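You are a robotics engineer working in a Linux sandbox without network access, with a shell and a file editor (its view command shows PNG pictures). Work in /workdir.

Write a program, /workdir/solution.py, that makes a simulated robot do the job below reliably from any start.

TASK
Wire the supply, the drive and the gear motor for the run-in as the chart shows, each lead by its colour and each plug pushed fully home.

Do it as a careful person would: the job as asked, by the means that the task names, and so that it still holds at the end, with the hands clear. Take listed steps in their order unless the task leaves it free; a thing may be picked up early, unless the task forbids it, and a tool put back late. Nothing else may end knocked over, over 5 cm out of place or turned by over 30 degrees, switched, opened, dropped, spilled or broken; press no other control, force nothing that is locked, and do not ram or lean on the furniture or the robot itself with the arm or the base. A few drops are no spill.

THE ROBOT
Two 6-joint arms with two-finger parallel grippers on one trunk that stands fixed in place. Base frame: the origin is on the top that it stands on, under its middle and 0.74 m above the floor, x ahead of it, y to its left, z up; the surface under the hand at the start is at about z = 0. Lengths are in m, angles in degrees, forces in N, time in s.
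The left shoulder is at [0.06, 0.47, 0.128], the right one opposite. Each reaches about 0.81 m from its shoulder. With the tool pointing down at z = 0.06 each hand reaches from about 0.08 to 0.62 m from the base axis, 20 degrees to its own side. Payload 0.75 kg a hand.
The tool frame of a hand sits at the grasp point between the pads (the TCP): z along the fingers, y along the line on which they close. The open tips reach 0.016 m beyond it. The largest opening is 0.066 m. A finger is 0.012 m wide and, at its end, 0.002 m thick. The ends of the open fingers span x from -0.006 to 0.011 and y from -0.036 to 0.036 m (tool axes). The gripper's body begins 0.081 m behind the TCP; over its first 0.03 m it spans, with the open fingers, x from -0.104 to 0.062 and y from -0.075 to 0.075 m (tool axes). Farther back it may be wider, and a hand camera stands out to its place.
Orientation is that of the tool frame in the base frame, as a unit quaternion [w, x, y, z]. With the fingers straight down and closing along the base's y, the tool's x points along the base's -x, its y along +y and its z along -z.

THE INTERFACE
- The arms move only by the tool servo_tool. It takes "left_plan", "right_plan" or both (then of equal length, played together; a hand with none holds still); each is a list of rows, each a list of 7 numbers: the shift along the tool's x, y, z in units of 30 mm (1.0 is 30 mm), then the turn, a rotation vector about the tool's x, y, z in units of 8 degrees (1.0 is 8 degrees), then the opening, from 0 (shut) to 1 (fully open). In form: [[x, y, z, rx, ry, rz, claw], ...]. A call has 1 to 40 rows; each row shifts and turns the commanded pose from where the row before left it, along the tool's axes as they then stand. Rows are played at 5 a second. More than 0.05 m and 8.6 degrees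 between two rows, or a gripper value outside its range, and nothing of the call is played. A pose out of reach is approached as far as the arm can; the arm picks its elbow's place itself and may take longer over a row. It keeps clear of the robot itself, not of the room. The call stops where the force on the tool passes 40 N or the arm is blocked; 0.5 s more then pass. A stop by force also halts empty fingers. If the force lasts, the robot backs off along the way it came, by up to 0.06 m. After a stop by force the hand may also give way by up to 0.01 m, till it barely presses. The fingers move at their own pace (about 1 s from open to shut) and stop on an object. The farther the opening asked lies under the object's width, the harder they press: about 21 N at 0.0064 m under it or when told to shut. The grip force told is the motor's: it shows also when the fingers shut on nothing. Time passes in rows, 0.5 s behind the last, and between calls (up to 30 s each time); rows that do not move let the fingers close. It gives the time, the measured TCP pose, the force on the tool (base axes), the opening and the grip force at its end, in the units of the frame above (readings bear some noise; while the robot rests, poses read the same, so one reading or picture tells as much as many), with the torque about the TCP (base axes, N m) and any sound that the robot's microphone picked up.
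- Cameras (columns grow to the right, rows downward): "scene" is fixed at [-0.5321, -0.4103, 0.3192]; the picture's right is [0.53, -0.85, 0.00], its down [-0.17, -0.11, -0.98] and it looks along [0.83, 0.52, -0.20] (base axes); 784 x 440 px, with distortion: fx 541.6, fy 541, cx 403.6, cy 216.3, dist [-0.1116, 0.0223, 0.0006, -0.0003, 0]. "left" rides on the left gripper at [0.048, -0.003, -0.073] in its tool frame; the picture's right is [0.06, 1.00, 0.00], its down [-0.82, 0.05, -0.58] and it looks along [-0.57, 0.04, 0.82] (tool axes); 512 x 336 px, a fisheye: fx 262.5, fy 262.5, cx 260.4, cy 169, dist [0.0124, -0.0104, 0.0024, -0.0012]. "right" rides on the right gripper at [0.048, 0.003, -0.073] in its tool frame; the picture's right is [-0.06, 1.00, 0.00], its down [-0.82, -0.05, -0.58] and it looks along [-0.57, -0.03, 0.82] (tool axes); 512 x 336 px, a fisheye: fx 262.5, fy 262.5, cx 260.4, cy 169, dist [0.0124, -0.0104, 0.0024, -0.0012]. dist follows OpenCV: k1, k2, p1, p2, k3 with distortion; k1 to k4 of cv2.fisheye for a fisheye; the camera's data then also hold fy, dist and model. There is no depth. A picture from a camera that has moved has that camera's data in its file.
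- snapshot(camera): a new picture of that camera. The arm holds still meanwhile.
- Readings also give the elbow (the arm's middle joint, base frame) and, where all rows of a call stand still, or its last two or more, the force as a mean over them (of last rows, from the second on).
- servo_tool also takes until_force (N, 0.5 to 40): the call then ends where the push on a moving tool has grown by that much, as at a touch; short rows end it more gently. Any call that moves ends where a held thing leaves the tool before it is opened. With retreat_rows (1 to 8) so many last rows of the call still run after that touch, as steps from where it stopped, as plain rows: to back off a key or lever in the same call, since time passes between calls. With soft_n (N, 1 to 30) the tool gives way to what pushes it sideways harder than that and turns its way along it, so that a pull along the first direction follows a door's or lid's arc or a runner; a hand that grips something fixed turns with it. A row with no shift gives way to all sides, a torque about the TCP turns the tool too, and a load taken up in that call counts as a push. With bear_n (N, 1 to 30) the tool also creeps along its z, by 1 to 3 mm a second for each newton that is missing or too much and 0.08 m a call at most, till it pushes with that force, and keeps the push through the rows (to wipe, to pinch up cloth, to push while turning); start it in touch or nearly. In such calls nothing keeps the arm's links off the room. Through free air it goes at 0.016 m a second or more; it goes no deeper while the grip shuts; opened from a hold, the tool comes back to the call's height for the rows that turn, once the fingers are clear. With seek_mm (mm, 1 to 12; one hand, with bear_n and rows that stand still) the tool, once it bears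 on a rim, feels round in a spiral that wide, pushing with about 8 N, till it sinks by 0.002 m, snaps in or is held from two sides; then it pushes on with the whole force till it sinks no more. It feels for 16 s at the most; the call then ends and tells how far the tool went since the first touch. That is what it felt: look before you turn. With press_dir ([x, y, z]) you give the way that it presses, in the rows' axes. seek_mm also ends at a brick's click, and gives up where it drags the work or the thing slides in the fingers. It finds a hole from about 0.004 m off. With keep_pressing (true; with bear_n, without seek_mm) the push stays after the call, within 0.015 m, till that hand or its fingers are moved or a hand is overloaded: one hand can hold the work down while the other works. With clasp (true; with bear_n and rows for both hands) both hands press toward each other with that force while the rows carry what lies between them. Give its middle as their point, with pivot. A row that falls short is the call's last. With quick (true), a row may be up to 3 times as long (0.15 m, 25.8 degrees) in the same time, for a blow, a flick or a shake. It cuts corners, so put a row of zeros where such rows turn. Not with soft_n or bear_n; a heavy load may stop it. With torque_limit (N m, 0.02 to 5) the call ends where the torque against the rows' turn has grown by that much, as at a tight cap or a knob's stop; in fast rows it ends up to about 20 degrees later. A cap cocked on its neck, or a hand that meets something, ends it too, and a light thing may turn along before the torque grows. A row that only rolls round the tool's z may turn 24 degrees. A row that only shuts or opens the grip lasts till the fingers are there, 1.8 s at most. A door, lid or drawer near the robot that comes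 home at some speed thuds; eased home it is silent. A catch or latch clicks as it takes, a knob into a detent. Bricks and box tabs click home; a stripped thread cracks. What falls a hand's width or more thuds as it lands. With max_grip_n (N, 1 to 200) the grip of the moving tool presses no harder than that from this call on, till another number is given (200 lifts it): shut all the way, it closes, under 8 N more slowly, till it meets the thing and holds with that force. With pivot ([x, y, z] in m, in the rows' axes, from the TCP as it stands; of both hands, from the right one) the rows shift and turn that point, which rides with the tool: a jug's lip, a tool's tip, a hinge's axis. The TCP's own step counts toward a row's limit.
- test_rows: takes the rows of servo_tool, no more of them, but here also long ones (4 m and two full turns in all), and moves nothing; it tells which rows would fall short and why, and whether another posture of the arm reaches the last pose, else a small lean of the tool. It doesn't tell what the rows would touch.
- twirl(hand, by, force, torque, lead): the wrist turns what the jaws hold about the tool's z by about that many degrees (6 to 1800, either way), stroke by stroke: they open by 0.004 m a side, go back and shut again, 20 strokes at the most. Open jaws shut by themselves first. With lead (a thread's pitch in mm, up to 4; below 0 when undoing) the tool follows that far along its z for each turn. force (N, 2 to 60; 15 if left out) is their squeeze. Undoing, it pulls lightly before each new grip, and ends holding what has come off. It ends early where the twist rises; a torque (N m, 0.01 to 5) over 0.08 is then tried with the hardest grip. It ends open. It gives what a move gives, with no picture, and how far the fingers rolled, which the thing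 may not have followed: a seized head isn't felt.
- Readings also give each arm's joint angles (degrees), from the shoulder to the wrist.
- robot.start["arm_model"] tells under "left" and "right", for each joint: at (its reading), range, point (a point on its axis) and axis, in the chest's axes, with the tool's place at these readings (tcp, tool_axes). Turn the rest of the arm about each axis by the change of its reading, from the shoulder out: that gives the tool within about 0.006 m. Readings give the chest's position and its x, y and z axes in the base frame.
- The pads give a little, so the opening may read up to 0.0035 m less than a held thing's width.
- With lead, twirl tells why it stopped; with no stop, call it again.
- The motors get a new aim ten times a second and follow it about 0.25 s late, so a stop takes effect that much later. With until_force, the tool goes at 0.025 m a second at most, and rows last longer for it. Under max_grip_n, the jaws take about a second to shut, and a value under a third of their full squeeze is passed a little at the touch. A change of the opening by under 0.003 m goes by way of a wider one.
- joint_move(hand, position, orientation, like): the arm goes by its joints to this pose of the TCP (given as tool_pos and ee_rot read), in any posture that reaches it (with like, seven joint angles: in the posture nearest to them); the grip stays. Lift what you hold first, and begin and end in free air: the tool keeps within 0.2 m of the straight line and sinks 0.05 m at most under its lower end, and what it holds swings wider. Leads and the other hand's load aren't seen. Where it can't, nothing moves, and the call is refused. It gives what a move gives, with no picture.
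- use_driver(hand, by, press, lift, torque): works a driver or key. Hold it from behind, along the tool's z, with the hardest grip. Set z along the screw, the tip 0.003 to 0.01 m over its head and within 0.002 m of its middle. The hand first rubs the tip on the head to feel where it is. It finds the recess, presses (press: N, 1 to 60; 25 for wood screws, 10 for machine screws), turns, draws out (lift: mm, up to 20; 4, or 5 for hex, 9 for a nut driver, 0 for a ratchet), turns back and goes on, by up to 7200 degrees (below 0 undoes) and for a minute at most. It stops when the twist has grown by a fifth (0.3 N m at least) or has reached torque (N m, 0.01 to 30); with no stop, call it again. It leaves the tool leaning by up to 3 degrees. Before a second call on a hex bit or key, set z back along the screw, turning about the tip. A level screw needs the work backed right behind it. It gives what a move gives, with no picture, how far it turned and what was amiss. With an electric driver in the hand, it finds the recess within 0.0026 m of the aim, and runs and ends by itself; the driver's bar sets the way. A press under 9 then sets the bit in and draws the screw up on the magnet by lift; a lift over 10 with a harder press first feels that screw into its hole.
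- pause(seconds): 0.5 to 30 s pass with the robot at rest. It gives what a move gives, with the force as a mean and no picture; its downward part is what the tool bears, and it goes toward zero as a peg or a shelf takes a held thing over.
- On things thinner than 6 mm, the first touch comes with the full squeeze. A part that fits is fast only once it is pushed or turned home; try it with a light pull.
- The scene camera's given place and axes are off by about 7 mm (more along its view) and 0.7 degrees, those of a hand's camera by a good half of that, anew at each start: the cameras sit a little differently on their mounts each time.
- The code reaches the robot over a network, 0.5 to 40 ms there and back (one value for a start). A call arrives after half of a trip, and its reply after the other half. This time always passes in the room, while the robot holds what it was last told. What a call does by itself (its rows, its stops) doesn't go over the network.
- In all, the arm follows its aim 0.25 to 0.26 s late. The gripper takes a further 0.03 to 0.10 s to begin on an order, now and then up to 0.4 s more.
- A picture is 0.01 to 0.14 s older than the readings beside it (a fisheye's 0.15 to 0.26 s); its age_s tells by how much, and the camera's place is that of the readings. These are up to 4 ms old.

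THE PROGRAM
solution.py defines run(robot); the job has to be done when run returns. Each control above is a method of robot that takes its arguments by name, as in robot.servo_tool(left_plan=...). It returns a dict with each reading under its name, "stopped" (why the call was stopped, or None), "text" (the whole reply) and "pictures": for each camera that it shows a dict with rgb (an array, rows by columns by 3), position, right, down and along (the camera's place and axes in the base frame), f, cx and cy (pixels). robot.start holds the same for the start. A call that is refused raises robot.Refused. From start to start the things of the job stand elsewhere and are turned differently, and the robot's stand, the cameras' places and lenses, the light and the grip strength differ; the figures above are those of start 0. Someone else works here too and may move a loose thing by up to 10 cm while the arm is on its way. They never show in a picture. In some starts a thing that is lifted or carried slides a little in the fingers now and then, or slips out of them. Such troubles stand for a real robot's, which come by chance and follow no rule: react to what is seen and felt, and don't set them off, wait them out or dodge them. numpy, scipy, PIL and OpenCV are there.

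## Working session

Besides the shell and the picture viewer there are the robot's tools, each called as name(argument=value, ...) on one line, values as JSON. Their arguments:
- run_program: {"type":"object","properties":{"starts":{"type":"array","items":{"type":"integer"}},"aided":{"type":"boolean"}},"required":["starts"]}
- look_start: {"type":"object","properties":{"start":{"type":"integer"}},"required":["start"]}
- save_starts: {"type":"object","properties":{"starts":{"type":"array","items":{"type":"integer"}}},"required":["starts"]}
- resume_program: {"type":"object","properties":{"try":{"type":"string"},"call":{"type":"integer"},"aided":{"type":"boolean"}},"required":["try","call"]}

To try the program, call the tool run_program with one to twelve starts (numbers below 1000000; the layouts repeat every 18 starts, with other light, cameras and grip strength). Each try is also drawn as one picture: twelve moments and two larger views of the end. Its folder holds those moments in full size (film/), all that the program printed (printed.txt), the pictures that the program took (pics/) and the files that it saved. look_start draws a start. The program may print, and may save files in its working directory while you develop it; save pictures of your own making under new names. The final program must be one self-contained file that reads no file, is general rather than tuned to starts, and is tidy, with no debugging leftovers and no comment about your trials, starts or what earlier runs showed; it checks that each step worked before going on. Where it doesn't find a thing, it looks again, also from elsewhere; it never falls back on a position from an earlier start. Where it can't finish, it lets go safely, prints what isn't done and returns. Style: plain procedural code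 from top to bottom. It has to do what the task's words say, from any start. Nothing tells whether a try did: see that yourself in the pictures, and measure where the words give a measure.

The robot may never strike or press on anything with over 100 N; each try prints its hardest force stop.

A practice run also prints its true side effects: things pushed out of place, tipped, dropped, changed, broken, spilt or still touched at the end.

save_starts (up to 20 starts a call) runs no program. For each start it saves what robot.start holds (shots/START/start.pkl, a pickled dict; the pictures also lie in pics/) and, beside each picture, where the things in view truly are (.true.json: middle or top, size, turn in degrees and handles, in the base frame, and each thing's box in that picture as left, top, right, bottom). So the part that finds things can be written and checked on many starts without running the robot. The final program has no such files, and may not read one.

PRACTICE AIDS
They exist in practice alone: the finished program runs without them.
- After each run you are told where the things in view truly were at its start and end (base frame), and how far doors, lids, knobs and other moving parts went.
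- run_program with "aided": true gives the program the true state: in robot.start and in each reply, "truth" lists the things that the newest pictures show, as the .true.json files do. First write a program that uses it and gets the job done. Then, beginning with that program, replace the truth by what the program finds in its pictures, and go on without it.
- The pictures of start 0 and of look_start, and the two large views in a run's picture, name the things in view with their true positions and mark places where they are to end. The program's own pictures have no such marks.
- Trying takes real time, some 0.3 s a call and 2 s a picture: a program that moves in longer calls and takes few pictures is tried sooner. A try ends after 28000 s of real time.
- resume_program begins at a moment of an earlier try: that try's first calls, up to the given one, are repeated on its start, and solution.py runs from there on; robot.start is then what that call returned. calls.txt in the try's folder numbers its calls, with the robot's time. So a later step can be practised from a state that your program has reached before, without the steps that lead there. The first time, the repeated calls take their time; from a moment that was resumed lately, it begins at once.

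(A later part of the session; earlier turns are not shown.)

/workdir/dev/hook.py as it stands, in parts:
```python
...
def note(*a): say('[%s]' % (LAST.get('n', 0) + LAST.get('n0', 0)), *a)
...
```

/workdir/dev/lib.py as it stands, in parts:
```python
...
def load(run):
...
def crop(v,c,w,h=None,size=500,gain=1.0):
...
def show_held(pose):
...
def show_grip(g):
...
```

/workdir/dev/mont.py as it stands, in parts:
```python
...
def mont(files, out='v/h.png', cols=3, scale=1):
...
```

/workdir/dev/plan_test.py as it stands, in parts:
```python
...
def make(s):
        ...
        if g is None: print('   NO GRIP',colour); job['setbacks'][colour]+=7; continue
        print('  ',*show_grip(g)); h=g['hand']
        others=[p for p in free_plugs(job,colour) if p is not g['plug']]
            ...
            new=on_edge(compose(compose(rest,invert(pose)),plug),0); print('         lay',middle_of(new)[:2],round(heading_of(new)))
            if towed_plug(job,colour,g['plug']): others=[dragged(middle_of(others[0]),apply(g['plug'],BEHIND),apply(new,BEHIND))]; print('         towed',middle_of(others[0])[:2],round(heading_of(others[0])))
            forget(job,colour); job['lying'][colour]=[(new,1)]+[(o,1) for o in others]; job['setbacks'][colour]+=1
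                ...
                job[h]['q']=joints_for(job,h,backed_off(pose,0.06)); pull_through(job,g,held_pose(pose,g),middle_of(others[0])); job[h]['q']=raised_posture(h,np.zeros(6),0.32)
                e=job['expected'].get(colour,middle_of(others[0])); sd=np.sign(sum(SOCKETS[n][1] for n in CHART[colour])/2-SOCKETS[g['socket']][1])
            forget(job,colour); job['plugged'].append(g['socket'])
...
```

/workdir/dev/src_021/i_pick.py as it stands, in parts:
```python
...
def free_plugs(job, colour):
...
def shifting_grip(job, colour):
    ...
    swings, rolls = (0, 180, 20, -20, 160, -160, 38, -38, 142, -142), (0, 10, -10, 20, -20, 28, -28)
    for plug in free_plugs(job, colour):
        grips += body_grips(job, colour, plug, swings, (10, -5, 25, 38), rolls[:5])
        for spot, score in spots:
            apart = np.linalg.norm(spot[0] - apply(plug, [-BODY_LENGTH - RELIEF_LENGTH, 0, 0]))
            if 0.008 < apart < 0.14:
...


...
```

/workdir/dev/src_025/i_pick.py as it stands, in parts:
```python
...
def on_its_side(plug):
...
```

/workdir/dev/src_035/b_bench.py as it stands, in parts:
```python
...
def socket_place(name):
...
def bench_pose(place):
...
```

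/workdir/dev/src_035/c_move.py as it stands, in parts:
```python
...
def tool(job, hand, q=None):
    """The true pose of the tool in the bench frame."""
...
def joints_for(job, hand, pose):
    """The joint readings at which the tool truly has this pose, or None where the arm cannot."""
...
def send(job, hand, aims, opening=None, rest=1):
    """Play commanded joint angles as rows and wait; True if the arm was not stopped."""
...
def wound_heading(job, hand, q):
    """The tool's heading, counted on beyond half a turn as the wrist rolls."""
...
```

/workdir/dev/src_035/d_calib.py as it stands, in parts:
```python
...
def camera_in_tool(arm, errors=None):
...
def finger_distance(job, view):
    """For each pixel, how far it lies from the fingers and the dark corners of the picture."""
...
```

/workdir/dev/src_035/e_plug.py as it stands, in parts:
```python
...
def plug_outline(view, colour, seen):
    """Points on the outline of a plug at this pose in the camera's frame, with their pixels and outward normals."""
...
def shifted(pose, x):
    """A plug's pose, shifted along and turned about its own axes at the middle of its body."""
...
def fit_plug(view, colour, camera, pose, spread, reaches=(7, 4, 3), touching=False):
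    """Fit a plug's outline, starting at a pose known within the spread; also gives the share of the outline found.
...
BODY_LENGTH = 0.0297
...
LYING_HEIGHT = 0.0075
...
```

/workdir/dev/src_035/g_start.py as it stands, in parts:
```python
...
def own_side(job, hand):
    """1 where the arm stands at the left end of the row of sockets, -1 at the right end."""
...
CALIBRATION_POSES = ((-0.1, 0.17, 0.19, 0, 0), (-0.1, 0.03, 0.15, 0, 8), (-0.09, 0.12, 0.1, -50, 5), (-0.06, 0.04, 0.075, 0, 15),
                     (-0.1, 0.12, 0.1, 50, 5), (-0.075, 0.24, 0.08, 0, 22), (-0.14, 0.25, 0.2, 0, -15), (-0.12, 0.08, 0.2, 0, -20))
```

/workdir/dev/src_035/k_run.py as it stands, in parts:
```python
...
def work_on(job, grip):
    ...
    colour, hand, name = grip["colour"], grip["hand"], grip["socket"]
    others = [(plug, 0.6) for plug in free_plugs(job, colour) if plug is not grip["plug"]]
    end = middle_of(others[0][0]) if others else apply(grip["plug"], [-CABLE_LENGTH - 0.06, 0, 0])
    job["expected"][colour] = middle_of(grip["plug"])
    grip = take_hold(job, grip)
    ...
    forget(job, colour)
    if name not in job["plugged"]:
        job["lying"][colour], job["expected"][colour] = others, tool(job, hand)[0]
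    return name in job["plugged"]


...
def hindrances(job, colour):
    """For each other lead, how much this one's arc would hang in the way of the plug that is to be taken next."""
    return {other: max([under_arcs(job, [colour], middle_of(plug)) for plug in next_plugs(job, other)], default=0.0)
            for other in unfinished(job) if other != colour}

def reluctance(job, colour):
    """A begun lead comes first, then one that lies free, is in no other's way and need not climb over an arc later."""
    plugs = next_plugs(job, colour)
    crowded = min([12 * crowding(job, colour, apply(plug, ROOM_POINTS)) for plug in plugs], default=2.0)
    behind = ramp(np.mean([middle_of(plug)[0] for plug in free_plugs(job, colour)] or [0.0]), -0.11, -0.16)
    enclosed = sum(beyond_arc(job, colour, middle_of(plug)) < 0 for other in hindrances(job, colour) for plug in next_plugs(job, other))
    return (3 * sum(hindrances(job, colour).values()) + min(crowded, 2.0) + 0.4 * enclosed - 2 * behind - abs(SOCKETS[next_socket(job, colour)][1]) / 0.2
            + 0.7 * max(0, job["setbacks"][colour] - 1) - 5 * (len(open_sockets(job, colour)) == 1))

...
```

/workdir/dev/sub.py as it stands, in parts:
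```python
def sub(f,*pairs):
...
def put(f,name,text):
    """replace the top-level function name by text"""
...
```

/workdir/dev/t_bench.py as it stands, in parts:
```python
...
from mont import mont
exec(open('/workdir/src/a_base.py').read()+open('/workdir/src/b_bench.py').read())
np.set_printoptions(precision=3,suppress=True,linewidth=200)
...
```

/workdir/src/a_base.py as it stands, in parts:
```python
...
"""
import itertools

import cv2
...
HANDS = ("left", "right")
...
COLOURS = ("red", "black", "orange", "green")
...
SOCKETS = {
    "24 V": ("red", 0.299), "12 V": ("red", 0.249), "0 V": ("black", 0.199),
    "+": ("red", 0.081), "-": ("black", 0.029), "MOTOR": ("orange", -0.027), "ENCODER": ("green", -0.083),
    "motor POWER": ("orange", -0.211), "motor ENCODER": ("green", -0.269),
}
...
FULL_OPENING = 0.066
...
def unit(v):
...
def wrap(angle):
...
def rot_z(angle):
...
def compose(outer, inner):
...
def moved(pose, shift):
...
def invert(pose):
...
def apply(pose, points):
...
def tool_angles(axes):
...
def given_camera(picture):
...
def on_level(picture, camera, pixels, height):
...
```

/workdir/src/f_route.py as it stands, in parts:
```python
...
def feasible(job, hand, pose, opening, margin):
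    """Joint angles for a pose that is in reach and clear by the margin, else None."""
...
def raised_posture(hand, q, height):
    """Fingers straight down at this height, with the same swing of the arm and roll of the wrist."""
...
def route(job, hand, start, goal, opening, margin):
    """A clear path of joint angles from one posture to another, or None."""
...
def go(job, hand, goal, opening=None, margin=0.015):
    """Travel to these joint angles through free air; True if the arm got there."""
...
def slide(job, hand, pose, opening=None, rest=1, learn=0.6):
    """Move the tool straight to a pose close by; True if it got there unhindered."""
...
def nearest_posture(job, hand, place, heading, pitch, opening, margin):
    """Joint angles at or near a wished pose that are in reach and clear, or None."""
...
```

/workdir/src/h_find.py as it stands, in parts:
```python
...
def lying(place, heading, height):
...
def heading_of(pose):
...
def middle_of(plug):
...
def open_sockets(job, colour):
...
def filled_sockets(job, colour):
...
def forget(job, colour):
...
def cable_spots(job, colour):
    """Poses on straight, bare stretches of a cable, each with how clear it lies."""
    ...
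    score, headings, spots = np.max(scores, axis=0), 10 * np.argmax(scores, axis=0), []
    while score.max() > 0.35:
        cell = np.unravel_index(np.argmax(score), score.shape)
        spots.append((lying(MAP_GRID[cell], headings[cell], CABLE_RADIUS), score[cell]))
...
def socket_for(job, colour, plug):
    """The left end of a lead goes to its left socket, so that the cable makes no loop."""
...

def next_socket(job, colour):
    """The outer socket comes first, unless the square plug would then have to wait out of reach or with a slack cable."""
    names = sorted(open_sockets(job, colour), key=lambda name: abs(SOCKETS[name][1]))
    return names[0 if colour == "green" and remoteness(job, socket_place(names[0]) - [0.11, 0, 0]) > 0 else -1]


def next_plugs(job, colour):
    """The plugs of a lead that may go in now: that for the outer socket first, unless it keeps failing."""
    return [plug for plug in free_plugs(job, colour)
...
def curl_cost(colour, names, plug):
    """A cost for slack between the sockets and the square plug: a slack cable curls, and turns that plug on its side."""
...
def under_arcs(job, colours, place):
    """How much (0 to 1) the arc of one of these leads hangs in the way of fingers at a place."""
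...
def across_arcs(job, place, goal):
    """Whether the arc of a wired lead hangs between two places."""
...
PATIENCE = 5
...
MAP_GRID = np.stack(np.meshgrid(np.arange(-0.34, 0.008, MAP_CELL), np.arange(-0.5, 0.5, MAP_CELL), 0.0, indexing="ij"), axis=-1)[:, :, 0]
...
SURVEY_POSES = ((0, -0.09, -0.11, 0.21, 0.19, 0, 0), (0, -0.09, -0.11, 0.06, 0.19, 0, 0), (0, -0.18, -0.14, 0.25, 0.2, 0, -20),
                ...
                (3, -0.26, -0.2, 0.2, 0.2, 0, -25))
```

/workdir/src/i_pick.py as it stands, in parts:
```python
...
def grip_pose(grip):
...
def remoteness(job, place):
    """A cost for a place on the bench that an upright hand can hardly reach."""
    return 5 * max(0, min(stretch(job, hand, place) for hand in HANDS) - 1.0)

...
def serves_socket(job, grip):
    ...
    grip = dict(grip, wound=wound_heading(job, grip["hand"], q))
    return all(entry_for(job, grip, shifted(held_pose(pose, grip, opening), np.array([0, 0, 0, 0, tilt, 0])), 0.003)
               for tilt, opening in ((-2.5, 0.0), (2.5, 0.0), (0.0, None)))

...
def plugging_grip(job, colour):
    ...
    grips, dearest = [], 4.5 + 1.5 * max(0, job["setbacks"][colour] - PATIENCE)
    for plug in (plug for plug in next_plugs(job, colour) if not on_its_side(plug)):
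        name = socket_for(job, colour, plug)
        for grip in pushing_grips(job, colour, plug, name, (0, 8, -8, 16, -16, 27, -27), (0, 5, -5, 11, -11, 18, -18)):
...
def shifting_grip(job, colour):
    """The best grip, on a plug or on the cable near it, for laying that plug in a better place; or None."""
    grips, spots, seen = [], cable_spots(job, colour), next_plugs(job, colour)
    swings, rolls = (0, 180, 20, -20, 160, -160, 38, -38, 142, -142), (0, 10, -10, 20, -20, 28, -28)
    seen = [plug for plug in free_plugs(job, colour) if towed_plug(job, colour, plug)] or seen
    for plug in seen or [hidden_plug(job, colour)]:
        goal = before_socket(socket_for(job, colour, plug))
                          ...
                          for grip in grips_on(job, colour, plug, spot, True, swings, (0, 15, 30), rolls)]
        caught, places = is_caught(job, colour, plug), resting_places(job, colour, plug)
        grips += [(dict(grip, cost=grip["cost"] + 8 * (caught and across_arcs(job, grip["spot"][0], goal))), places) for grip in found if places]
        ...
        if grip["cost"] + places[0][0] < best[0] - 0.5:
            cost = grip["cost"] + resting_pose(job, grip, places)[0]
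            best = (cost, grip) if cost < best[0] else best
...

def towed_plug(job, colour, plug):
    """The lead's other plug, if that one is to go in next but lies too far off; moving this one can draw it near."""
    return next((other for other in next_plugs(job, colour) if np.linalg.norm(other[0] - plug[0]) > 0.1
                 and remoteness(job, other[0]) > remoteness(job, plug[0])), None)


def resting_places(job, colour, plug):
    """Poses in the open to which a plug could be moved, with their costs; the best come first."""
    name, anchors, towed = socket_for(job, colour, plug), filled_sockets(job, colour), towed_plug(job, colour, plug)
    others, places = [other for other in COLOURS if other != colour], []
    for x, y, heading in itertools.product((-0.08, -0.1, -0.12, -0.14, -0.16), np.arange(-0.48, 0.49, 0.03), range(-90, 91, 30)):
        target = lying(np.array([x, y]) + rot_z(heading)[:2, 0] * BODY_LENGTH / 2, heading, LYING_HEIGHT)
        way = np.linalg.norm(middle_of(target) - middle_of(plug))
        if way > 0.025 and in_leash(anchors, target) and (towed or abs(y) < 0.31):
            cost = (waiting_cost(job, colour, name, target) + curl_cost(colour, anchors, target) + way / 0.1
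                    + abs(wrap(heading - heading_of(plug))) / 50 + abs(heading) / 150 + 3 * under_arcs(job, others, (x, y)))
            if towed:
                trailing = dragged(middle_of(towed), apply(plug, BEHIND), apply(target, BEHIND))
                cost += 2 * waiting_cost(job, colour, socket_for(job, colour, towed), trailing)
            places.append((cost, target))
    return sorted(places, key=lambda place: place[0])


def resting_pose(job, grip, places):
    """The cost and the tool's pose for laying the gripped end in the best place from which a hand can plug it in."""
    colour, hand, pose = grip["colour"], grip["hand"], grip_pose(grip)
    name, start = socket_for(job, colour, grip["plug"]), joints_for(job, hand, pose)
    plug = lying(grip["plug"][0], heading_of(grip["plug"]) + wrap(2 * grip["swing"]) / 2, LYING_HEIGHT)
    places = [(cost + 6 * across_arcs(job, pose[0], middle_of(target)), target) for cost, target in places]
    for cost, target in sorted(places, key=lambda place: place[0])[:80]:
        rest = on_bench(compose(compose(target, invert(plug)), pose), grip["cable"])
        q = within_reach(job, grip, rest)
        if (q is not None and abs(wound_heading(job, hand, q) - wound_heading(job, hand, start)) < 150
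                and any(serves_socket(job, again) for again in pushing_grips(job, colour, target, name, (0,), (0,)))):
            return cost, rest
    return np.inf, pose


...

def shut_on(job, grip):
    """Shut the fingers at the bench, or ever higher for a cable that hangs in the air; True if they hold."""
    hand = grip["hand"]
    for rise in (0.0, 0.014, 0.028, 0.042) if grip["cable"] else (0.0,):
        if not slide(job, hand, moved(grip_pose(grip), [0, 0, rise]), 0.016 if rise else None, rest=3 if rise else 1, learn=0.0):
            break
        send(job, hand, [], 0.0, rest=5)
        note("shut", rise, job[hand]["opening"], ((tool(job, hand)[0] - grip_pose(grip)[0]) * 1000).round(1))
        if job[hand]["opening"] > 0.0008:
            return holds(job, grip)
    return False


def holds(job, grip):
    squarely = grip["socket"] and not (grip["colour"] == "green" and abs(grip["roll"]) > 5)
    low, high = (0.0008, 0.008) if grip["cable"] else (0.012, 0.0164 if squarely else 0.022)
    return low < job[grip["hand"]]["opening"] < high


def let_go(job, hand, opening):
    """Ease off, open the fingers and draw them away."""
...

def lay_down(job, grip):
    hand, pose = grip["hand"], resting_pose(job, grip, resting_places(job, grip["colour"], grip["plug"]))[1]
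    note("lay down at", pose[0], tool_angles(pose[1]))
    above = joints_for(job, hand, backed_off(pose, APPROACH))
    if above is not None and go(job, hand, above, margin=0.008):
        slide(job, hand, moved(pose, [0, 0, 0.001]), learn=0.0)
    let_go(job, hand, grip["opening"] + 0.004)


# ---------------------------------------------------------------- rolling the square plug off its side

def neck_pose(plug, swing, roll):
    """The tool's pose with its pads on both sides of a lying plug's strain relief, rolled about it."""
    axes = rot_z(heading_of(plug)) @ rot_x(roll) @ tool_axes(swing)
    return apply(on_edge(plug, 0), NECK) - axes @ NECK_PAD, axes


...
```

```bash
cd /workdir; export OMP_NUM_THREADS=1; cat > /tmp/f14.py <<'E'
import sys; sys.path.insert(0,'/workdir/dev')
from plan_test import *
job=make(11)
for c in COLOURS: forget(job,c)
ys=np.arange(0.04,-0.45,-0.02)
print('        ',' '.join('%3d'%round(y*100) for y in ys))
for heading in (90,60,20):
  print('heading',heading,' (highest q2 among pitches 5/9; r = only with roll 11)')
  for x in (-0.05,-0.07,-0.09,-0.11,-0.14,-0.17):
    row=[]
    for y in ys:
        plug=lying(np.array([x,y])+rot_z(heading)[:2,0]*BODY_LENGTH/2,heading,LYING_HEIGHT); t='  .'
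        for roll in (0,11,-11):
            qs=[]
            for pitch in (5,9):
                g={"hand":'left',"colour":'green',"plug":plug,"spot":body_spot(plug),"cable":False,"swing":0,"pitch":pitch,"roll":roll,"back":rear_hold(pitch),"opening":0.031}
                q=within_reach(job,g,grip_pose(g))
                if q is not None: qs.append(q[2])
            if qs: t='%3d'%max(qs) if roll==0 else '  r'; break
        row.append(t)
    print('  x %.2f'%x,' '.join(row))
E
timeout 300 python3 /tmp/f14.py
```

```text
           4   2   0  -2  -4  -6  -8 -10 -12 -14 -16 -18 -20 -22 -24 -26 -28 -30 -32 -34 -36 -38 -40 -42 -44
heading 90  (highest q2 among pitches 5/9; r = only with roll 11)
  x -0.05   .   .   .   .   .   .   .   .  73   .   r   r   .   .   r   r   r   r 100 101 102 103 104 104 104
  x -0.07   .   .   .   .   .   .   .   .   .  72   .   .   r   r   r   r   r   r  95  96  97  98  98  99  99
  x -0.09   .   .   .   .   .   .   .   .   r   .  69  71   .  79  82  84  86  88  90  91  92  92  93  93  93
  x -0.11   .   .   .   r   r   .   .   .   .   r   r   .  70  73  76  78  80  82  84  85  86  87  87  87  87
  x -0.14   .   .   .   .   .   .   .   .   .   .   .   r   .   .   r  68  70  72  74  75  76  77  78  78  78
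  x -0.17   .   .   .   .   .   .   .   .   .   .   .   .   .   .   r   r  58  61  62  64  65  66  67  67  67
heading 60  (highest q2 among pitches 5/9; r = only with roll 11)
  x -0.05   .   .   .   .   .   .   .  61   .   .   .   .   .   .   .   r  92  94  96  97  99  99 100 100 101
  x -0.07   .   .   .   .   .   .   .   .   .   .  69   .   .  80  82  85  87  89  91  92  93  94  95  95  95
  x -0.09   .   .   r   r   .   r   .   .   r   r   .   r  70  73  76  79  81  83  85  86  87  88  89  89  90
  x -0.11   .   .   .   .   .   .   .   .   .   .   r   .   .   r  70  72  75  77  79  80  81  82  83  83  84
  x -0.14   .   .   .   .   .   .   .   .   .   .   .   .   r   r   r   r  64  66  68  70  71  72  73  73  74
  x -0.17   .   .   .   .   .   .   .   .   .   .   .   .   .   .   .   r   r  53  56  58  59  60  61  62  62
heading 20  (highest q2 among pitches 5/9; r = only with roll 11)
  x -0.05   .   .   .   .   .   r   .   .   r   r  69  73   r  80  83  86  88  90  92  94  95  96  97  97  98
  x -0.07   .   .   .   .   .   .   .   .   .   r   .   .  71   r  77  80  83  85  87  88  89  91  91  92  92
  x -0.09   .   .   .   .   .   .   .   .   .   .   r   r   r   r  71  74  76  79  81  82  84  85  85  86  86
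  x -0.11   .   .   .   .   .   .   .   .   .   .   .   .   r   r   r   r  70  72  74  76  77  78  79  80  80
  x -0.14   .   .   .   .   .   .   .   .   .   .   .   .   .   .   .   r   r  60  63  65  66  68  69  69  70
  x -0.17   .   .   .   .   .   .   .   .   .   .   .   .   .   .   .   r   r   r  49  51  53  55  56  56  57
```

```bash
cd /workdir; export OMP_NUM_THREADS=1; cat > /tmp/e4.py <<'E'
import sys; sys.path.insert(0,'/workdir/dev')
from sub import *
sub('src/a_base.py','import itertools\n','import functools\nimport itertools\n')
put('src/h_find.py','next_socket','''
def next_socket(job, colour):
    """The outer socket comes first, unless the other plug would then have to wait out of reach."""
    names = sorted(open_sockets(job, colour), key=lambda name: abs(SOCKETS[name][1]))
    return names[0 if remoteness(job, socket_place(names[0]) - [0.11, 0, 0]) > 2 else -1]
''')
sub('src/i_pick.py','for hand in HANDS) - 1.0)','for hand in HANDS) - 0.7)')
put('src/i_pick.py','towed_plug','''
def towed_plug(job, colour, plug):
    """The lead's other plug, if that one is to go in next but lies too far off; moving this one draws it near."""
    return next((other for other in next_plugs(job, colour) if np.linalg.norm(other[0] - plug[0]) > 0.1
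                 and remoteness(job, other[0]) > remoteness(job, plug[0]) + 2.5), None)


def trailing_pose(towed, plug, target):
    return dragged(middle_of(towed), apply(plug, BEHIND), apply(target, BEHIND))


def can_be_plugged(job, colour, name, plug):
    return any(serves_socket(job, grip) for grip in pushing_grips(job, colour, plug, name, (0,), (0,)))
''')
put('src/i_pick.py','resting_places','''
def resting_places(job, colour, plug):
    """Poses in the open to which a plug could be moved, the best first.

    Each comes with its cost and with a test of whether the lead can then be plugged in.
    """
    towed, anchors = towed_plug(job, colour, plug), filled_sockets(job, colour)
    name, others, places = socket_for(job, colour, towed or plug), [other for other in COLOURS if other != colour], []
    for x, y, heading in itertools.product((-0.08, -0.1, -0.12, -0.14, -0.16), np.arange(-0.6, 0.61, 0.03), range(-90, 91, 30)):
        target = lying(np.array([x, y]) + rot_z(heading)[:2, 0] * BODY_LENGTH / 2, heading, LYING_HEIGHT)
        way, turned = np.linalg.norm(middle_of(target) - middle_of(plug)), abs(wrap(heading - heading_of(plug)))
        if way > 0.025 and in_leash(anchors, target) and (turned < 35 if towed else abs(y) < 0.31):
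            waiting = trailing_pose(towed, plug, target) if towed else target
            cost = (waiting_cost(job, colour, name, waiting) + curl_cost(colour, anchors, target) + way / (0.5 if towed else 0.1)
                    + turned / 50 + abs(heading) / 150 + 3 * under_arcs(job, others, middle_of(waiting)))
            places.append((cost, target, functools.cache(functools.partial(can_be_plugged, job, colour, name, waiting))))
    return sorted(places, key=lambda place: place[0])
''')
put('src/i_pick.py','resting_pose','''
def resting_pose(job, grip, places):
    """The cost and the tool's pose for laying the gripped end in the best of these places that the hand can get to."""
    hand, pose = grip["hand"], grip_pose(grip)
    wound = wound_heading(job, hand, joints_for(job, hand, pose))
    plug = lying(grip["plug"][0], heading_of(grip["plug"]) + wrap(2 * grip["swing"]) / 2, LYING_HEIGHT)
    places = [(cost + 6 * across_arcs(job, pose[0], middle_of(target)), target, serves) for cost, target, serves in places]
    for cost, target, serves in sorted(places, key=lambda place: place[0])[:80]:
        rest = on_bench(compose(compose(target, invert(plug)), pose), grip["cable"])
        q = within_reach(job, grip, rest)
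        if q is not None and abs(wound_heading(job, hand, q) - wound) < 150 and serves():
            return cost, rest
    return np.inf, pose
''')
sub('dev/plan_test.py',"others=[dragged(middle_of(others[0]),apply(g['plug'],BEHIND),apply(new,BEHIND))]","others=[trailing_pose(others[0],g['plug'],new)]",
"print('  ',*show_grip(g)); h=g['hand']","print('  ',*show_grip(g),'t %.0f'%time.process_time(),flush=True); h=g['hand']",
"e=job['expected'].get(colour,middle_of(others[0]));","e=job['expected'].pop(colour,None); e=middle_of(dragged(middle_of(others[0]),apply(g['plug'],BEHIND),socket_place(g['socket'])-[0.115,0,0])) if e is None else e;")
E
python3 /tmp/e4.py; python3 --version; time timeout 500 python3 dev/plan_test.py "[11]"; python3 - <<'E'
import sys; sys.path.insert(0,'/workdir/dev')
from lib import *
st=pickle.load(open('shots/11/start.pkl','rb')); pic=st['pictures']['scene']
print(on_level(pic,given_camera(pic),np.array([[793,133],[540,60],[626,570]])/1.3,0))
E
```

```text
Python 3.13.15
--- layout 11
   right red None body [-0.129  0.243] 79 s/p/r 0 10 0 open 0.031 cost 1.0 t 4
         lay [-0.08  0.6 ] 90
         towed [-0.128  0.25 ] -101
   NO GRIP green
   right red + body [-0.128  0.25 ] -101 s/p/r 0 19 0 open 0.031 cost 1.9 t 13
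         pull [-0.128  0.25 ] to [-0.1    0.081  0.09 ] -78 end [-0.08  0.6 ] -> [-0.098  0.42 ] 85
   right red 24 V body [-0.098  0.42 ] 85 s/p/r 0 19 0 open 0.031 cost 0.2 t 14
   (in way)   left black None cable [-0.03 -0.16] 90 s/p/r 0 0 -10 open 0.020 cost 2.6 t 24
         lay [-0.1 -0.3] 0
   right orange None body [-0.089  0.173] 82 s/p/r 180 -5 0 open 0.031 cost 1.8 t 33
         lay [-0.08  0.24] 0
   right orange MOTOR body [-0.08  0.24] 0 s/p/r 0 14 0 open 0.031 cost 3.7 t 35
   NO GRIP orange
   NO GRIP orange
   NO GRIP black
   NO GRIP green
   right black None body [-0.05   0.156] 93 s/p/r 0 10 -10 open 0.031 cost 1.3 t 78
         lay [-0.08  0.24] 60
   right black 0 V body [-0.08  0.24] 60 s/p/r 180 -21 0 open 0.031 cost 4.3 t 84
         pull [-0.08  0.24] to [-0.07   0.279  0.115] 78 end [-0.1 -0.3] -> [-0.111 -0.051] -95
   right black None body [-0.111 -0.051] -85 s/p/r -38 38 10 open 0.042 cost 7.0 t 87
         lay [-0.14  0.3 ] -90
   right black - body [-0.14  0.3 ] -90 s/p/r 0 9 0 open 0.031 cost 2.9 t 88
[[ 0.75   0.631  0.   ]
 [ 0.22   0.63   0.   ]
 [ 0.753 -0.255  0.   ]]
real	1m29.147s
user	1m27.525s
sys	0m0.498s
```

```bash
cd /workdir; export OMP_NUM_THREADS=1; cat > /tmp/e5.py <<'E'
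import sys; sys.path.insert(0,'/workdir/dev')
from sub import *
put('src/i_pick.py','towed_plug','''
def towed_plug(job, colour, plug):
    """The lead's other plug, if that one is to go in next but lies far from the lead's arm; moving this one draws it near."""
    hand = min(HANDS, key=lambda hand: sum(stretch(job, hand, socket_place(name)) for name in job["chart"][colour]))
    return next((other for other in next_plugs(job, colour) if job["setbacks"][colour] < PATIENCE
                 and stretch(job, hand, other[0]) > max(1.2, stretch(job, hand, plug[0]) + 0.5)), None)
''')
put('src/i_pick.py','trailing_pose','''
def overshoot(start, goal):
    """How far beyond and above its place a towing plug is led before it is laid down."""
    return 0.06 * unit((goal[0] - start[0]) * [1, 1, 0]) + [0, 0, 0.07]


def trailing_pose(towed, plug, target):
    return dragged(middle_of(towed), apply(plug, BEHIND), apply(target, BEHIND) + overshoot(plug, target))
''')
sub('src/i_pick.py','''    for x, y, heading in itertools.product((-0.08, -0.1, -0.12, -0.14, -0.16), np.arange(-0.6, 0.61, 0.03), range(-90, 91, 30)):
''','''    grid = (np.arange(-0.03, -0.16, -0.03), np.arange(-0.54, 0.55, 0.03)) if towed else (np.arange(-0.08, -0.17, -0.02), np.arange(-0.3, 0.31, 0.03))
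    for x, y, heading in itertools.product(*grid, range(-90, 91, 30)):
''','(turned < 35 if towed else abs(y) < 0.31):','not (towed and turned > 35):',
'''    for plug in (plug for plug in next_plugs(job, colour) if not on_its_side(plug)):
''','''    if any(towed_plug(job, colour, plug) for plug in free_plugs(job, colour)):
        return None
    for plug in (plug for plug in next_plugs(job, colour) if not on_its_side(plug)):
''')
put('src/i_pick.py','lay_down','''
def lay_down(job, grip):
    hand, colour, towed = grip["hand"], grip["colour"], towed_plug(job, grip["colour"], grip["plug"])
    pose = resting_pose(job, grip, resting_places(job, colour, grip["plug"]))[1]
    note("lay down at", pose[0], tool_angles(pose[1]), "towing" if towed else "")
    job["expected"][colour] = pose[0]
    if towed:
        job["expected"][colour] = middle_of(trailing_pose(towed, grip["plug"], (pose[0], grip["plug"][1])))
        beyond = feasible(job, hand, moved(pose, overshoot(grip["plug"], pose)), 0.02, 0.008)
        if beyond is not None:
            go(job, hand, beyond, margin=0.008)
    above = joints_for(job, hand, backed_off(pose, APPROACH))
    if above is not None and go(job, hand, above, margin=0.008):
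        slide(job, hand, moved(pose, [0, 0, 0.001]), learn=0.0)
    let_go(job, hand, grip["opening"] + 0.004)
''')
sub('src/k_run.py','''    others = [(plug, 0.6) for plug in free_plugs(job, colour) if plug is not grip["plug"]]
''','''    others = [(plug, 0.6) for plug in free_plugs(job, colour) if plug is not grip["plug"]]
    towing = towed_plug(job, colour, grip["plug"]) is not None
''','''    if name not in job["plugged"]:
        job["lying"][colour], job["expected"][colour] = others, tool(job, hand)[0]
''','''    if name not in job["plugged"] and not towing:
        job["lying"][colour], job["expected"][colour] = others, tool(job, hand)[0]
''')
sub('src/i_pick.py','''    job["expected"][colour] = pose[0]
''','')
E
python3 /tmp/e5.py; time timeout 500 python3 dev/plan_test.py "[11]"
```

```text
--- layout 11
   right red None body [-0.129  0.243] 79 s/p/r 0 10 0 open 0.031 cost 1.0 t 3
         lay [-0.03  0.51] 90
         towed [-0.093  0.236] -110
   NO GRIP green
   right red + body [-0.093  0.236] -110 s/p/r 0 19 0 open 0.031 cost 1.6 t 14
         pull [-0.093  0.236] to [-0.1    0.081  0.09 ] -78 end [-0.03  0.51] -> [-0.056  0.412] 74
   right red 24 V body [-0.056  0.412] 85 s/p/r 0 19 0 open 0.031 cost 0.0 t 15
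   (in way)   right black None body [-0.05   0.156] 93 s/p/r 0 10 -10 open 0.031 cost 1.3 t 27
         lay [-0.12  0.51] 90
         towed [-0.089  0.227] -80
   left orange None body [-0.134 -0.178] -99 s/p/r 180 10 10 open 0.031 cost 1.7 t 33
         lay [-0.06 -0.42] -90
         towed [-0.074 -0.134] 97
   left orange MOTOR body [-0.074 -0.134] 97 s/p/r 0 5 0 open 0.031 cost 3.4 t 35
   left orange None body [-0.078 -0.276] -85 s/p/r 180 10 0 open 0.024 cost 6.7 t 46
         lay [-0.08 -0.21] 60
   left orange motor POWER body [-0.08 -0.21] 60 s/p/r 0 19 0 open 0.024 cost 3.8 t 49
   right black - body [-0.089  0.227] -80 s/p/r 0 9 0 open 0.031 cost 4.0 t 50
   right black None body [-0.116  0.28 ] 85 s/p/r 0 10 0 open 0.031 cost 5.4 t 57
         lay [-0.14  0.27] 90
   right black None body [-0.14  0.27] 90 s/p/r 0 10 0 open 0.031 cost 2.1 t 68
         lay [-0.12  0.3 ] 90
   right black 0 V body [-0.12  0.3 ] 90 s/p/r 180 -27 0 open 0.031 cost 4.1 t 79
   left green None body [-0.065 -0.278] -75 s/p/r 180 10 -10 open 0.031 cost 1.4 t 92
         lay [-0.1 -0.3] 0
   left green motor ENCODER body [-0.1 -0.3] 0 s/p/r 0 14 0 open 0.031 cost 0.7 t 94
         pull [-0.1 -0.3] to [-0.1   -0.269  0.09 ] 0 end [-0.176  0.057] -> [-0.183 -0.046] 86
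   NO GRIP green
real	1m42.070s
user	1m37.413s
sys	0m0.468s
```

```bash
cd /workdir; export OMP_NUM_THREADS=1; cat > /tmp/e6.py <<'E'
import sys; sys.path.insert(0,'/workdir/dev')
from sub import *
put('src/h_find.py','next_socket','''
def inner_first(job, colour):
    """Whether a plug that waited before this lead's inner socket would lie out of reach."""
    return remoteness(job, socket_place(min(job["chart"][colour], key=lambda name: abs(SOCKETS[name][1]))) - [0.11, 0, 0]) > 2


def next_socket(job, colour):
    return sorted(open_sockets(job, colour), key=lambda name: abs(SOCKETS[name][1]))[0 if inner_first(job, colour) else -1]
''')
sub('src/h_find.py','that for the outer socket first, unless it keeps failing','that for the next socket, or both if it keeps failing')
sub('src/i_pick.py','''def overshoot(''','''def towing_plugs(job, colour):
    return [plug for plug in free_plugs(job, colour) if towed_plug(job, colour, plug)]


def plugs_to_take(job, colour):
    return towing_plugs(job, colour) or next_plugs(job, colour)


def overshoot(''',
'''    seen = [plug for plug in free_plugs(job, colour) if towed_plug(job, colour, plug)] or seen
''','','cable_spots(job, colour), next_plugs(job, colour)','cable_spots(job, colour), plugs_to_take(job, colour)',
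'''    if any(towed_plug(job, colour, plug) for plug in free_plugs(job, colour)):
        return None
    for plug in (plug for plug in next_plugs(job, colour) if not on_its_side(plug)):
''','''    for plug in (plug for plug in next_plugs(job, colour) if not on_its_side(plug) and not towing_plugs(job, colour)):
''',
'functools.cache(functools.partial(can_be_plugged, job, colour, name, waiting))','functools.cache(lambda waiting=waiting: towed or can_be_plugged(job, colour, name, waiting))')
sub('src/k_run.py','for plug in next_plugs(job, other)], default=0.0)','for plug in plugs_to_take(job, other)], default=0.0)',
'    plugs = next_plugs(job, colour)\n','    plugs = plugs_to_take(job, colour)\n','for plug in next_plugs(job, other))','for plug in plugs_to_take(job, other))',
'''    return (3 * sum(hindrances(job, colour).values()) + min(crowded, 2.0) + 0.4 * enclosed - 2 * behind - abs(SOCKETS[next_socket(job, colour)][1]) / 0.2
''','''    outward = abs(SOCKETS[next_socket(job, colour)][1]) * (120 if inner_first(job, colour) and len(open_sockets(job, colour)) == 2 else -5)
    return (3 * sum(hindrances(job, colour).values()) + min(crowded, 2.0) + 0.4 * enclosed - 2 * behind + outward
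''')
sub('dev/plan_test.py',"if e is None else e;","if e is None or inner_first(job,colour) else e;")
E
python3 /tmp/e6.py; time timeout 500 python3 dev/plan_test.py "[11]"; cat > /tmp/c11.py <<'E'
import sys; sys.path.insert(0,'/workdir/dev')
from plan_test import *
job=make(11)
for hand in HANDS:
    side=own_side(job,hand); last=raised_posture(hand,np.zeros(6),0.32)
    for x,y,z,heading,pitch in list(CALIBRATION_POSES)+[p[2:] for p in SURVEY_POSES]:
        q=nearest_posture(job,hand,(x,side*y,z),side*heading,pitch,FULL_OPENING,0.02)
        if q is None: print(hand,x,y,z,heading,pitch,None); continue
        p=tool(job,hand,q); r=route(job,hand,last,q,FULL_OPENING,0.02); last=q
        print(hand,(x,y,z,heading,pitch),p[0].round(2),tool_angles(p[1]).round(),q.round(),r and len(r))
    job[hand]['q']=raised_posture(hand,np.zeros(6),0.32)
E
timeout 300 python3 /tmp/c11.py
```

```text
--- layout 11
   left orange None body [-0.134 -0.178] -99 s/p/r 180 10 10 open 0.031 cost 1.7 t 4
         lay [-0.03 -0.45] -90
         towed [-0.056 -0.165] 101
   right black None body [-0.05   0.156] 93 s/p/r 0 10 -10 open 0.031 cost 1.3 t 7
         lay [-0.09  0.48] 90
         towed [-0.068  0.196] -83
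   left orange MOTOR body [-0.056 -0.165] 101 s/p/r 0 5 -11 open 0.031 cost 3.6 t 8
   left orange None body [-0.062 -0.273] -85 s/p/r -160 -5 -10 open 0.030 cost 11.0 t 19
         lay [-0.08 -0.21] 30
   left orange motor POWER body [-0.08 -0.21] 30 s/p/r 0 14 5 open 0.024 cost 3.8 t 20
   right black - body [-0.068  0.196] -83 s/p/r 0 19 11 open 0.031 cost 2.6 t 20
   right black 0 V body [-0.098  0.28 ] 85 s/p/r 180 -27 0 open 0.031 cost 2.9 t 30
   right red None body [-0.129  0.243] 79 s/p/r 0 10 0 open 0.031 cost 1.0 t 33
         lay [-0.03  0.51] 90
         towed [-0.093  0.236] -110
   left green None body [-0.065 -0.278] -75 s/p/r 0 10 10 open 0.031 cost 1.4 t 38
         lay [-0.03 -0.54] -60
         towed [-0.107 -0.27 ] 98
   right red + body [-0.093  0.236] -110 s/p/r 0 19 0 open 0.031 cost 1.6 t 39
         pull [-0.093  0.236] to [-0.1    0.081  0.09 ] -78 end [-0.03  0.51] -> [-0.056  0.412] 74
   right red 24 V body [-0.065  0.328] 85 s/p/r 0 19 -11 open 0.031 cost 0.7 t 41
   NO GRIP green
   left green motor ENCODER body [-0.03 -0.54] -60 s/p/r 180 -21 0 open 0.031 cost 2.5 t 67
         pull [-0.03 -0.54] to [-0.1   -0.409  0.09 ] -78 end [-0.107 -0.27 ] -> [-0.107 -0.27 ] 71
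   NO GRIP green
left (-0.1, 0.17, 0.19, 0, 0) [-0.1  -0.17  0.19] [ 0.  0. 15.] [  28.   35.   47.   13.   91. -151.] 38
left (-0.1, 0.03, 0.15, 0, 8) [-0.07 -0.07  0.15] [25.  8. 15.] [  38.   42.   42.   14.   86. -116.] 6
left (-0.09, 0.12, 0.1, -50, 5) [-0.09 -0.12  0.1 ] [50.  5. 15.] [ 35.  34.  66.   7.  66. -96.] 4
left (-0.06, 0.04, 0.075, 0, 15) [-0.06 -0.08  0.08] [ 0. -0. 15.] [  38.   40.   61.   12.   71. -145.] 8
left (-0.1, 0.12, 0.1, 50, 5) [-0.1  -0.12  0.1 ] [-50. -10.   0.] [ 36.  40.  54.   2.  76. 166.] 106
left (-0.075, 0.24, 0.08, 0, 22) [-0.04 -0.24  0.08] [-0. 22.  0.] [  25.   38.   63.    9.   98. -155.] 73
left (-0.14, 0.25, 0.2, 0, -15) [-0.14 -0.25  0.2 ] [  0. -15.   0.] [  25.   28.   56.   -6.   82. -154.] 8
left (-0.12, 0.08, 0.2, 0, -20) [-0.12 -0.08  0.2 ] [ -0. -20.  15.] [  39.   38.   41.   -0.   76. -144.] 9
left (-0.11, 0.21, 0.19, 0, 0) [-0.11 -0.21  0.19] [-0. -0. 15.] [  23.   32.   52.   14.   90. -156.] 7
left (-0.11, 0.06, 0.19, 0, 0) [-0.11 -0.1   0.19] [ -0. -15.  15.] [  37.   35.   47.    3.   77. -146.] 6
left (-0.14, 0.25, 0.2, 0, -20) [-0.14 -0.25  0.2 ] [ -0. -20.  -0.] [  26.   25.   63.   -9.   74. -153.] 8
left (-0.13, 0.1, 0.2, 0, -20) [-0.13 -0.1   0.2 ] [  0. -20.  15.] [  36.   37.   44.    1.   74. -146.] 8
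left (-0.05, 0.2, 0.16, 0, -20) [-0.05 -0.2   0.16] [ -0. -20.   0.] [  38.   15.   86.  -13.   64. -138.] 7
left (-0.05, 0.06, 0.16, 0, -20) [-0.05 -0.06  0.16] [  0. -20.   0.] [  50.   36.   51.  -15.   80. -129.] 7
left (-0.08, 0.33, 0.17, 0, 0) [-0.08 -0.33  0.17] [-0.  0. -0.] [  17.   20.   74.    0.   86. -163.] 14
left (-0.12, 0.1, 0.14, -50, 0) [-0.12 -0.14  0.14] [50. -0. 15.] [ 33.  36.  55.   2.  75. -97.] 10
left (-0.12, 0.2, 0.14, 40, 0) [-0.12 -0.24  0.14] [-40.   0.   0.] [ 25.  37.  52.  -0.  91. 165.] 90
left (-0.2, 0.2, 0.2, 0, -25) [-0.2 -0.2  0.2] [  0. -25.  15.] [  24.   35.   48.    4.   68. -160.] 109
right (-0.1, 0.17, 0.19, 0, 0) [-0.1   0.17  0.19] [ -0.   0. -15.] [  29.   37.   43.   13.   92. -149.] 26
right (-0.1, 0.03, 0.15, 0, 8) [-0.07  0.07  0.15] [ -0.  -7. -15.] [  41.   40.   46.    7.   79. -140.] 6
right (-0.09, 0.12, 0.1, -50, 5) [-0.09  0.12  0.1 ] [-50.   5. -15.] [ 37.  36.  62.   6.  67. -94.] 8
right (-0.06, 0.04, 0.075, 0, 15) [-0.06  0.04  0.08] [-25.  15. -15.] [  40.   53.   37.   20.   82. -114.] 5
right (-0.1, 0.12, 0.1, 50, 5) [-0.1   0.12  0.1 ] [ 50. -10.  -0.] [ 37.  43.  50.   2.  78. 167.] 95
right (-0.075, 0.24, 0.08, 0, 22) [-0.07  0.24  0.08] [ 0. 22. -0.] [  25.   47.   47.   10.  106. -154.] 45
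right (-0.14, 0.25, 0.2, 0, -15) [-0.14  0.25  0.2 ] [  0. -15.  -0.] [  27.   30.   53.   -7.   83. -153.] 7
right (-0.12, 0.08, 0.2, 0, -20) [-0.12  0.08  0.2 ] [ -0. -35.  -0.] [  48.   41.   40.  -26.   76. -131.] 9
right (-0.11, 0.21, 0.19, 0, 0) [-0.11  0.21  0.19] [  0.   0. -15.] [  25.   34.   48.   14.   91. -154.] 7
right (-0.11, 0.06, 0.19, 0, 0) [-0.11  0.1   0.19] [  0. -15. -15.] [  38.   39.   42.    3.   79. -144.] 6
right (-0.14, 0.25, 0.2, 0, -20) [-0.14  0.25  0.2 ] [  0. -20.   0.] [  28.   26.   61.  -10.   76. -151.] 8
right (-0.13, 0.1, 0.2, 0, -20) [-0.13  0.1   0.2 ] [  0. -20. -15.] [  38.   40.   38.    0.   77. -145.] 8
right (-0.05, 0.2, 0.16, 0, -20) [-0.05  0.2   0.16] [ -0. -20.  -0.] [  39.   16.   83.  -14.   65. -136.] 7
right (-0.05, 0.06, 0.16, 0, -20) [-0.05  0.06  0.16] [  0. -20.   0.] [  51.   40.   44.  -16.   83. -129.] 8
right (-0.08, 0.33, 0.17, 0, 0) [-0.08  0.33  0.17] [0. 0. 0.] [  19.   21.   73.    0.   87. -161.] 14
right (-0.12, 0.1, 0.14, -50, 0) [-0.12  0.14  0.14] [-50.  -0. -15.] [ 35.  38.  50.   1.  76. -95.] 10
right (-0.12, 0.2, 0.14, 40, 0) [-0.12  0.24  0.14] [40.  0.  0.] [ 26.  38.  49.  -0.  93. 167.] 88
right (-0.2, 0.2, 0.2, 0, -25) [-0.2  0.2  0.2] [  0. -25. -15.] [  25.   37.   44.    4.   70. -158.] 109
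real	1m32.130s
user	1m28.131s
sys	0m0.365s
```

```bash
cd /workdir; export OMP_NUM_THREADS=1; cat > /tmp/g11.py <<'E'
import sys; sys.path.insert(0,'/workdir/dev')
from plan_test import *
job=make(11)
for c in COLOURS: forget(job,c)
job['plugged']=['MOTOR','motor POWER','+','-','0 V','24 V']
plug=lying(np.array([-0.107,-0.27])+rot_z(98)[:2,0]*BODY_LENGTH/2,98,LYING_HEIGHT)
for g in pushing_grips(job,'green',plug,'ENCODER',(0,),(0,)):
    if g['hand']=='left':
        pose=grip_pose(g); q=within_reach(job,g,pose)
        print(g['swing'],g['pitch'],round(g['cost'],1),q is not None and q.round(),q is not None and [entry_for(job,dict(g,wound=wound_heading(job,'left',q)),shifted(held_pose(pose,g),np.array([0,0,0,0,t,0])),m) for m in (0.003,0.001) for t in (-2.5,0,2.5)])
E
timeout 300 python3 /tmp/g11.py
```

```text
0 19 0.6 [ 16.  32.  87.  21.  56. -78.] [None, None, None, None, None, None]
0 25 0.9 [ 13.  31.  89.  29.  54. -85.] [None, None, None, None, None, None]
0 30 1.2 [ 11.  31.  91.  36.  53. -92.] [None, None, None, None, None, None]
0 14 0.9 [ 18.  33.  84.  15.  58. -72.] [None, None, None, None, None, None]
0 9 1.4 [ 19.  33.  82.   9.  61. -67.] [(0, 0.012, 0.01), None, None, (0, 0.018, 0.025), (0, 0.012, 0.01), None]
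0 5 1.8 [ 20.  34.  80.   5.  63. -64.] [(0, 0.028, 0.03), (0, 0.018, 0.025), None, (0, 0.028, 0.03), (0, 0.018, 0.025), (0, 0.012, 0.01)]
180 -27 2.8 [12. 31. 91. 32. 53. 91.] [None, None, None, None, None, None]
180 -21 3.1 [14. 32. 88. 24. 54. 99.] [None, None, None, None, None, None]
```

```bash
cd /workdir; export OMP_NUM_THREADS=1; python3 - <<'E'
import sys; sys.path.insert(0,'/workdir/dev')
from lib import *
job,V,C=load('035_start10')
for v in V:
    if 150<v['n']<182 or v['n'] in (34,36):
        t=[(x['name'],apply(invert(bench_pose(job['bench'])),x['centre']).round(3),x.get('yaw')) for x in (v['truth'] or []) if x['name']=='orange plug']
        print(v['n'],v['hand'],[(middle_of(p)[:2].round(3),round(heading_of(p)),round(float(s),2)) for p,s in v['job']['lying']['orange']],t)
j=pickle.load(open('runs/035_start10/check168.pkl','rb')); print([(middle_of(p)[:2].round(3),round(heading_of(p)),round(float(s),2)) for p,s in j['lying']['orange']])
E
ls runs/035_start10/*.pkl | tr '\n' ' '
```

```text
34 right [] [('orange plug', array([-0.02 ,  0.09 ,  0.008]), -13.0), ('orange plug', array([-0.028, -0.26 ,  0.008]), -179.0)]
36 right [] [('orange plug', array([-0.02 ,  0.09 ,  0.008]), -13.0), ('orange plug', array([-0.028, -0.26 ,  0.008]), -179.0)]
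158 left [(array([-0.03 , -0.264]), -89, 1.0), (array([-0.02 ,  0.089]), 77, 1.0)] [('orange plug', array([-0.02 ,  0.09 ,  0.008]), -13.0), ('orange plug', array([-0.028, -0.26 ,  0.008]), -179.0)]
161 right [(array([-0.03 , -0.264]), -89, 1.0), (array([-0.02 ,  0.089]), 77, 1.0)] [('orange plug', array([-0.02 ,  0.09 ,  0.008]), -13.0), ('orange plug', array([-0.028, -0.26 ,  0.008]), -179.0)]
170 right [(array([-0.03 , -0.262]), -89, 1.0), (array([-0.02 ,  0.089]), 77, 1.0)] [('orange plug', array([-0.02 ,  0.09 ,  0.008]), -13.0), ('orange plug', array([-0.026, -0.261,  0.008]), -180.0)]
179 right [(array([-0.03 , -0.262]), -89, 1.0), (array([-0.02 ,  0.089]), 77, 1.0)] [('orange plug', array([-0.02 ,  0.09 ,  0.008]), -13.0), ('orange plug', array([-0.025, -0.259,  0.008]), 180.0)]
181 right [(array([-0.03 , -0.262]), -89, 1.0), (array([-0.02 ,  0.089]), 77, 1.0)] [('orange plug', array([-0.02 ,  0.09 ,  0.008]), -13.0), ('orange plug', array([-0.025, -0.259,  0.008]), 180.0)]
[(array([-0.03 , -0.262]), -89, 1.0), (array([-0.02 ,  0.089]), 77, 1.0)]
runs/035_start10/check108.pkl runs/035_start10/check126.pkl runs/035_start10/check138.pkl runs/035_start10/check157.pkl runs/035_start10/check168.pkl runs/035_start10/check177.pkl runs/035_start10/check187.pkl runs/035_start10/check196.pkl runs/035_start10/check208.pkl runs/035_start10/check213.pkl runs/035_start10/check228.pkl runs/035_start10/check243.pkl runs/035_start10/check258.pkl runs/035_start10/check260.pkl runs/035_start10/check262.pkl runs/035_start10/check273.pkl runs/035_start10/check291.pkl runs/035_start10/check295.pkl runs/035_start10/check310.pkl runs/035_start10/check320.pkl runs/035_start10/check35.pkl runs/035_start10/check378.pkl runs/035_start10/check389.pkl runs/035_start10/check407.pkl runs/035_start10/check422.pkl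 runs/035_start10/check433.pkl runs/035_start10/check47.pkl runs/035_start10/check535.pkl runs/035_start10/check546.pkl runs/035_start10/check66.pkl runs/035_start10/check78.pkl runs/035_start10/check97.pkl runs/035_start10/log.pkl 
```

```bash
cd /workdir; export OMP_NUM_THREADS=1; cat > /tmp/e7.py <<'E'
import sys; sys.path.insert(0,'/workdir/dev')
from sub import *
sub('src/i_pick.py','np.array([0, 0, 0, 0, tilt, 0])), 0.003)\n               for tilt, opening in ((-2.5, 0.0), (2.5, 0.0), (0.0, None)))',
'np.array([0, 0, 0, 0, tilt, 0])), margin)\n               for tilt, opening, margin in ((0.0, None, 0.003), (-2.5, 0.0, 0.001), (2.5, 0.0, 0.001)))')
put('src/i_pick.py','shut_on','''
def shut_on(job, grip):
    """Shut the fingers at the bench, or ever higher for a cable that hangs in the air; True if they hold.

    The lower finger of a rolled hand stands lower while open, so such a hand comes fully down only as it shuts.
    """
    hand, pose = grip["hand"], grip_pose(grip)
    dip = grip["cable"] * (grip["opening"] / 2 - grip["width"]) * abs(pose[1][2, 1])
    for rise in (0.0, 0.014, 0.028, 0.042) if grip["cable"] else (0.0,):
        if not slide(job, hand, moved(pose, [0, 0, rise or dip]), 0.016 if rise else None, rest=3 if rise else 1, learn=0.0):
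            break
        if rise or dip < 0.0005:
            send(job, hand, [], 0.0, rest=5)
        else:
            slide(job, hand, pose, 0.0, rest=5, learn=0.0)
        note("shut", rise, job[hand]["opening"], ((tool(job, hand)[0] - pose[0]) * 1000).round(1))
        if job[hand]["opening"] > 0.0008:
            return holds(job, grip)
    return False
''')
sub('src/h_find.py','''    while score.max() > 0.35:
''','''    for plug in free_plugs(job, colour):
        score[np.linalg.norm(MAP_GRID - middle_of(plug), axis=-1) < 0.034] = 0
    while score.max() > 0.35:
''')
E
python3 /tmp/e7.py; cat > /tmp/h1.py <<'E'
import sys; sys.path.insert(0,'/workdir/dev')
from lib import *
job,V,C=load('035_start10'); ck=pickle.load(open('runs/035_start10/check433.pkl','rb')); held=ck['held']; ims=[]
for n in (435,447,473):
    v=[v for v in V if v['n']==n][0]; v['open']=finger_distance(job,v); cam=sharp_camera(job,v); w=beside_disc(v,cam,'MOTOR')
    tt=compose(cam,invert(camera_in_tool(job['right'])))
    t=[x for x in v['truth'] if x['name']=='orange plug']; print(n,[(apply(invert(bench_pose(job['bench'])),x['centre']),x['yaw'],x['tilt']) for x in t],'tcp',tt[0])
    best=(0,None)
    for a in (0,-20,20,-40,40,60):
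        p,s=fit_plug(w,'orange',cam,compose(tt,shifted(held,np.array([0,0,0,0,a,0]))),[0.005, 0.0005, 0.002, 0.3, 12, 3], (14, 8, 4, 3))
        print('   ',a,round(s,2),*show_held(compose(invert(tt),p)))
        if s>best[0]: best=(s,p)
    im,dots=crop(v,(270,150),75,size=450,gain=1.3); dots(plug_outline(v,'orange',compose(invert(cam),best[1]))[1],(0,255,255)); ims.append(im)
mont(ims,cols=3)
E
python3 /tmp/h1.py
```

```text
435 [(array([-0.051, -0.028,  0.052]), -151.0, 67), (array([-0.013, -0.209,  0.048]), -57.0, 91)] tcp [-0.051 -0.029  0.058]
    0 0.32 [  8.6   0.1 -11.3] [-2.8  7.6 -0.7]
    -20 0.17 [ 5.4  0.  -7.3] [0.3 2.8 0. ]
    20 0.71 [ 12.5  -0.2 -19.7] [-0.7 36.5 -0.4]
    -40 0.3 [ 3.9  0.4 -0.4] [  1.2 -20.4  -0.4]
    40 0.54 [  2.4   0.  -22.6] [-0.1 60.6 -0.1]
    60 0.44 [ -0.3  -1.  -24.4] [-23.2  69.3 -22.5]
447 [(array([-0.05 , -0.027,  0.055]), -150.0, 67), (array([-0.013, -0.209,  0.048]), -57.0, 91)] tcp [-0.05  -0.028  0.06 ]
    0 0.19 [ 6.7  1.7 -4.5] [  1.3 -18.6   0. ]
    -20 0.26 [ 2.3 -0.2  2.7] [ -1.1 -28.1   0.3]
    20 0.69 [ 12.8  -0.  -20.3] [-0.1 36.3 -0.1]
    -40 0.22 [ 5.  -0.  -3.6] [ -0.  -16.3   0. ]
    40 0.6 [-7.4  0.2 -8.1] [ 0.5 68.8  0.4]
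    60 0.49 [ -3.4  -0.1 -17.7] [-2.9 75.2 -2.8]
473 [(array([-0.051, -0.027,  0.054]), -152.0, 67), (array([-0.013, -0.209,  0.048]), -58.0, 91)] tcp [-0.05  -0.028  0.06 ]
    0 0.25 [ 6.3  1.2 -9.5] [-1.8 15.3 -0.6]
    -20 0.27 [ 5.9  0.4 -9.9] [-2.6 18.1 -0.4]
    20 0.67 [ 18.1  -0.8 -26. ] [-2.9 26.7 -1.6]
    -40 0.22 [ 5.8  0.4 -6.7] [-1.4 -1.2  0.2]
    40 0.48 [ -2.    1.  -22.7] [16.7 70.9 15.3]
    60 0.48 [ -1.8   1.  -23.3] [18.1 71.1 17.6]
```

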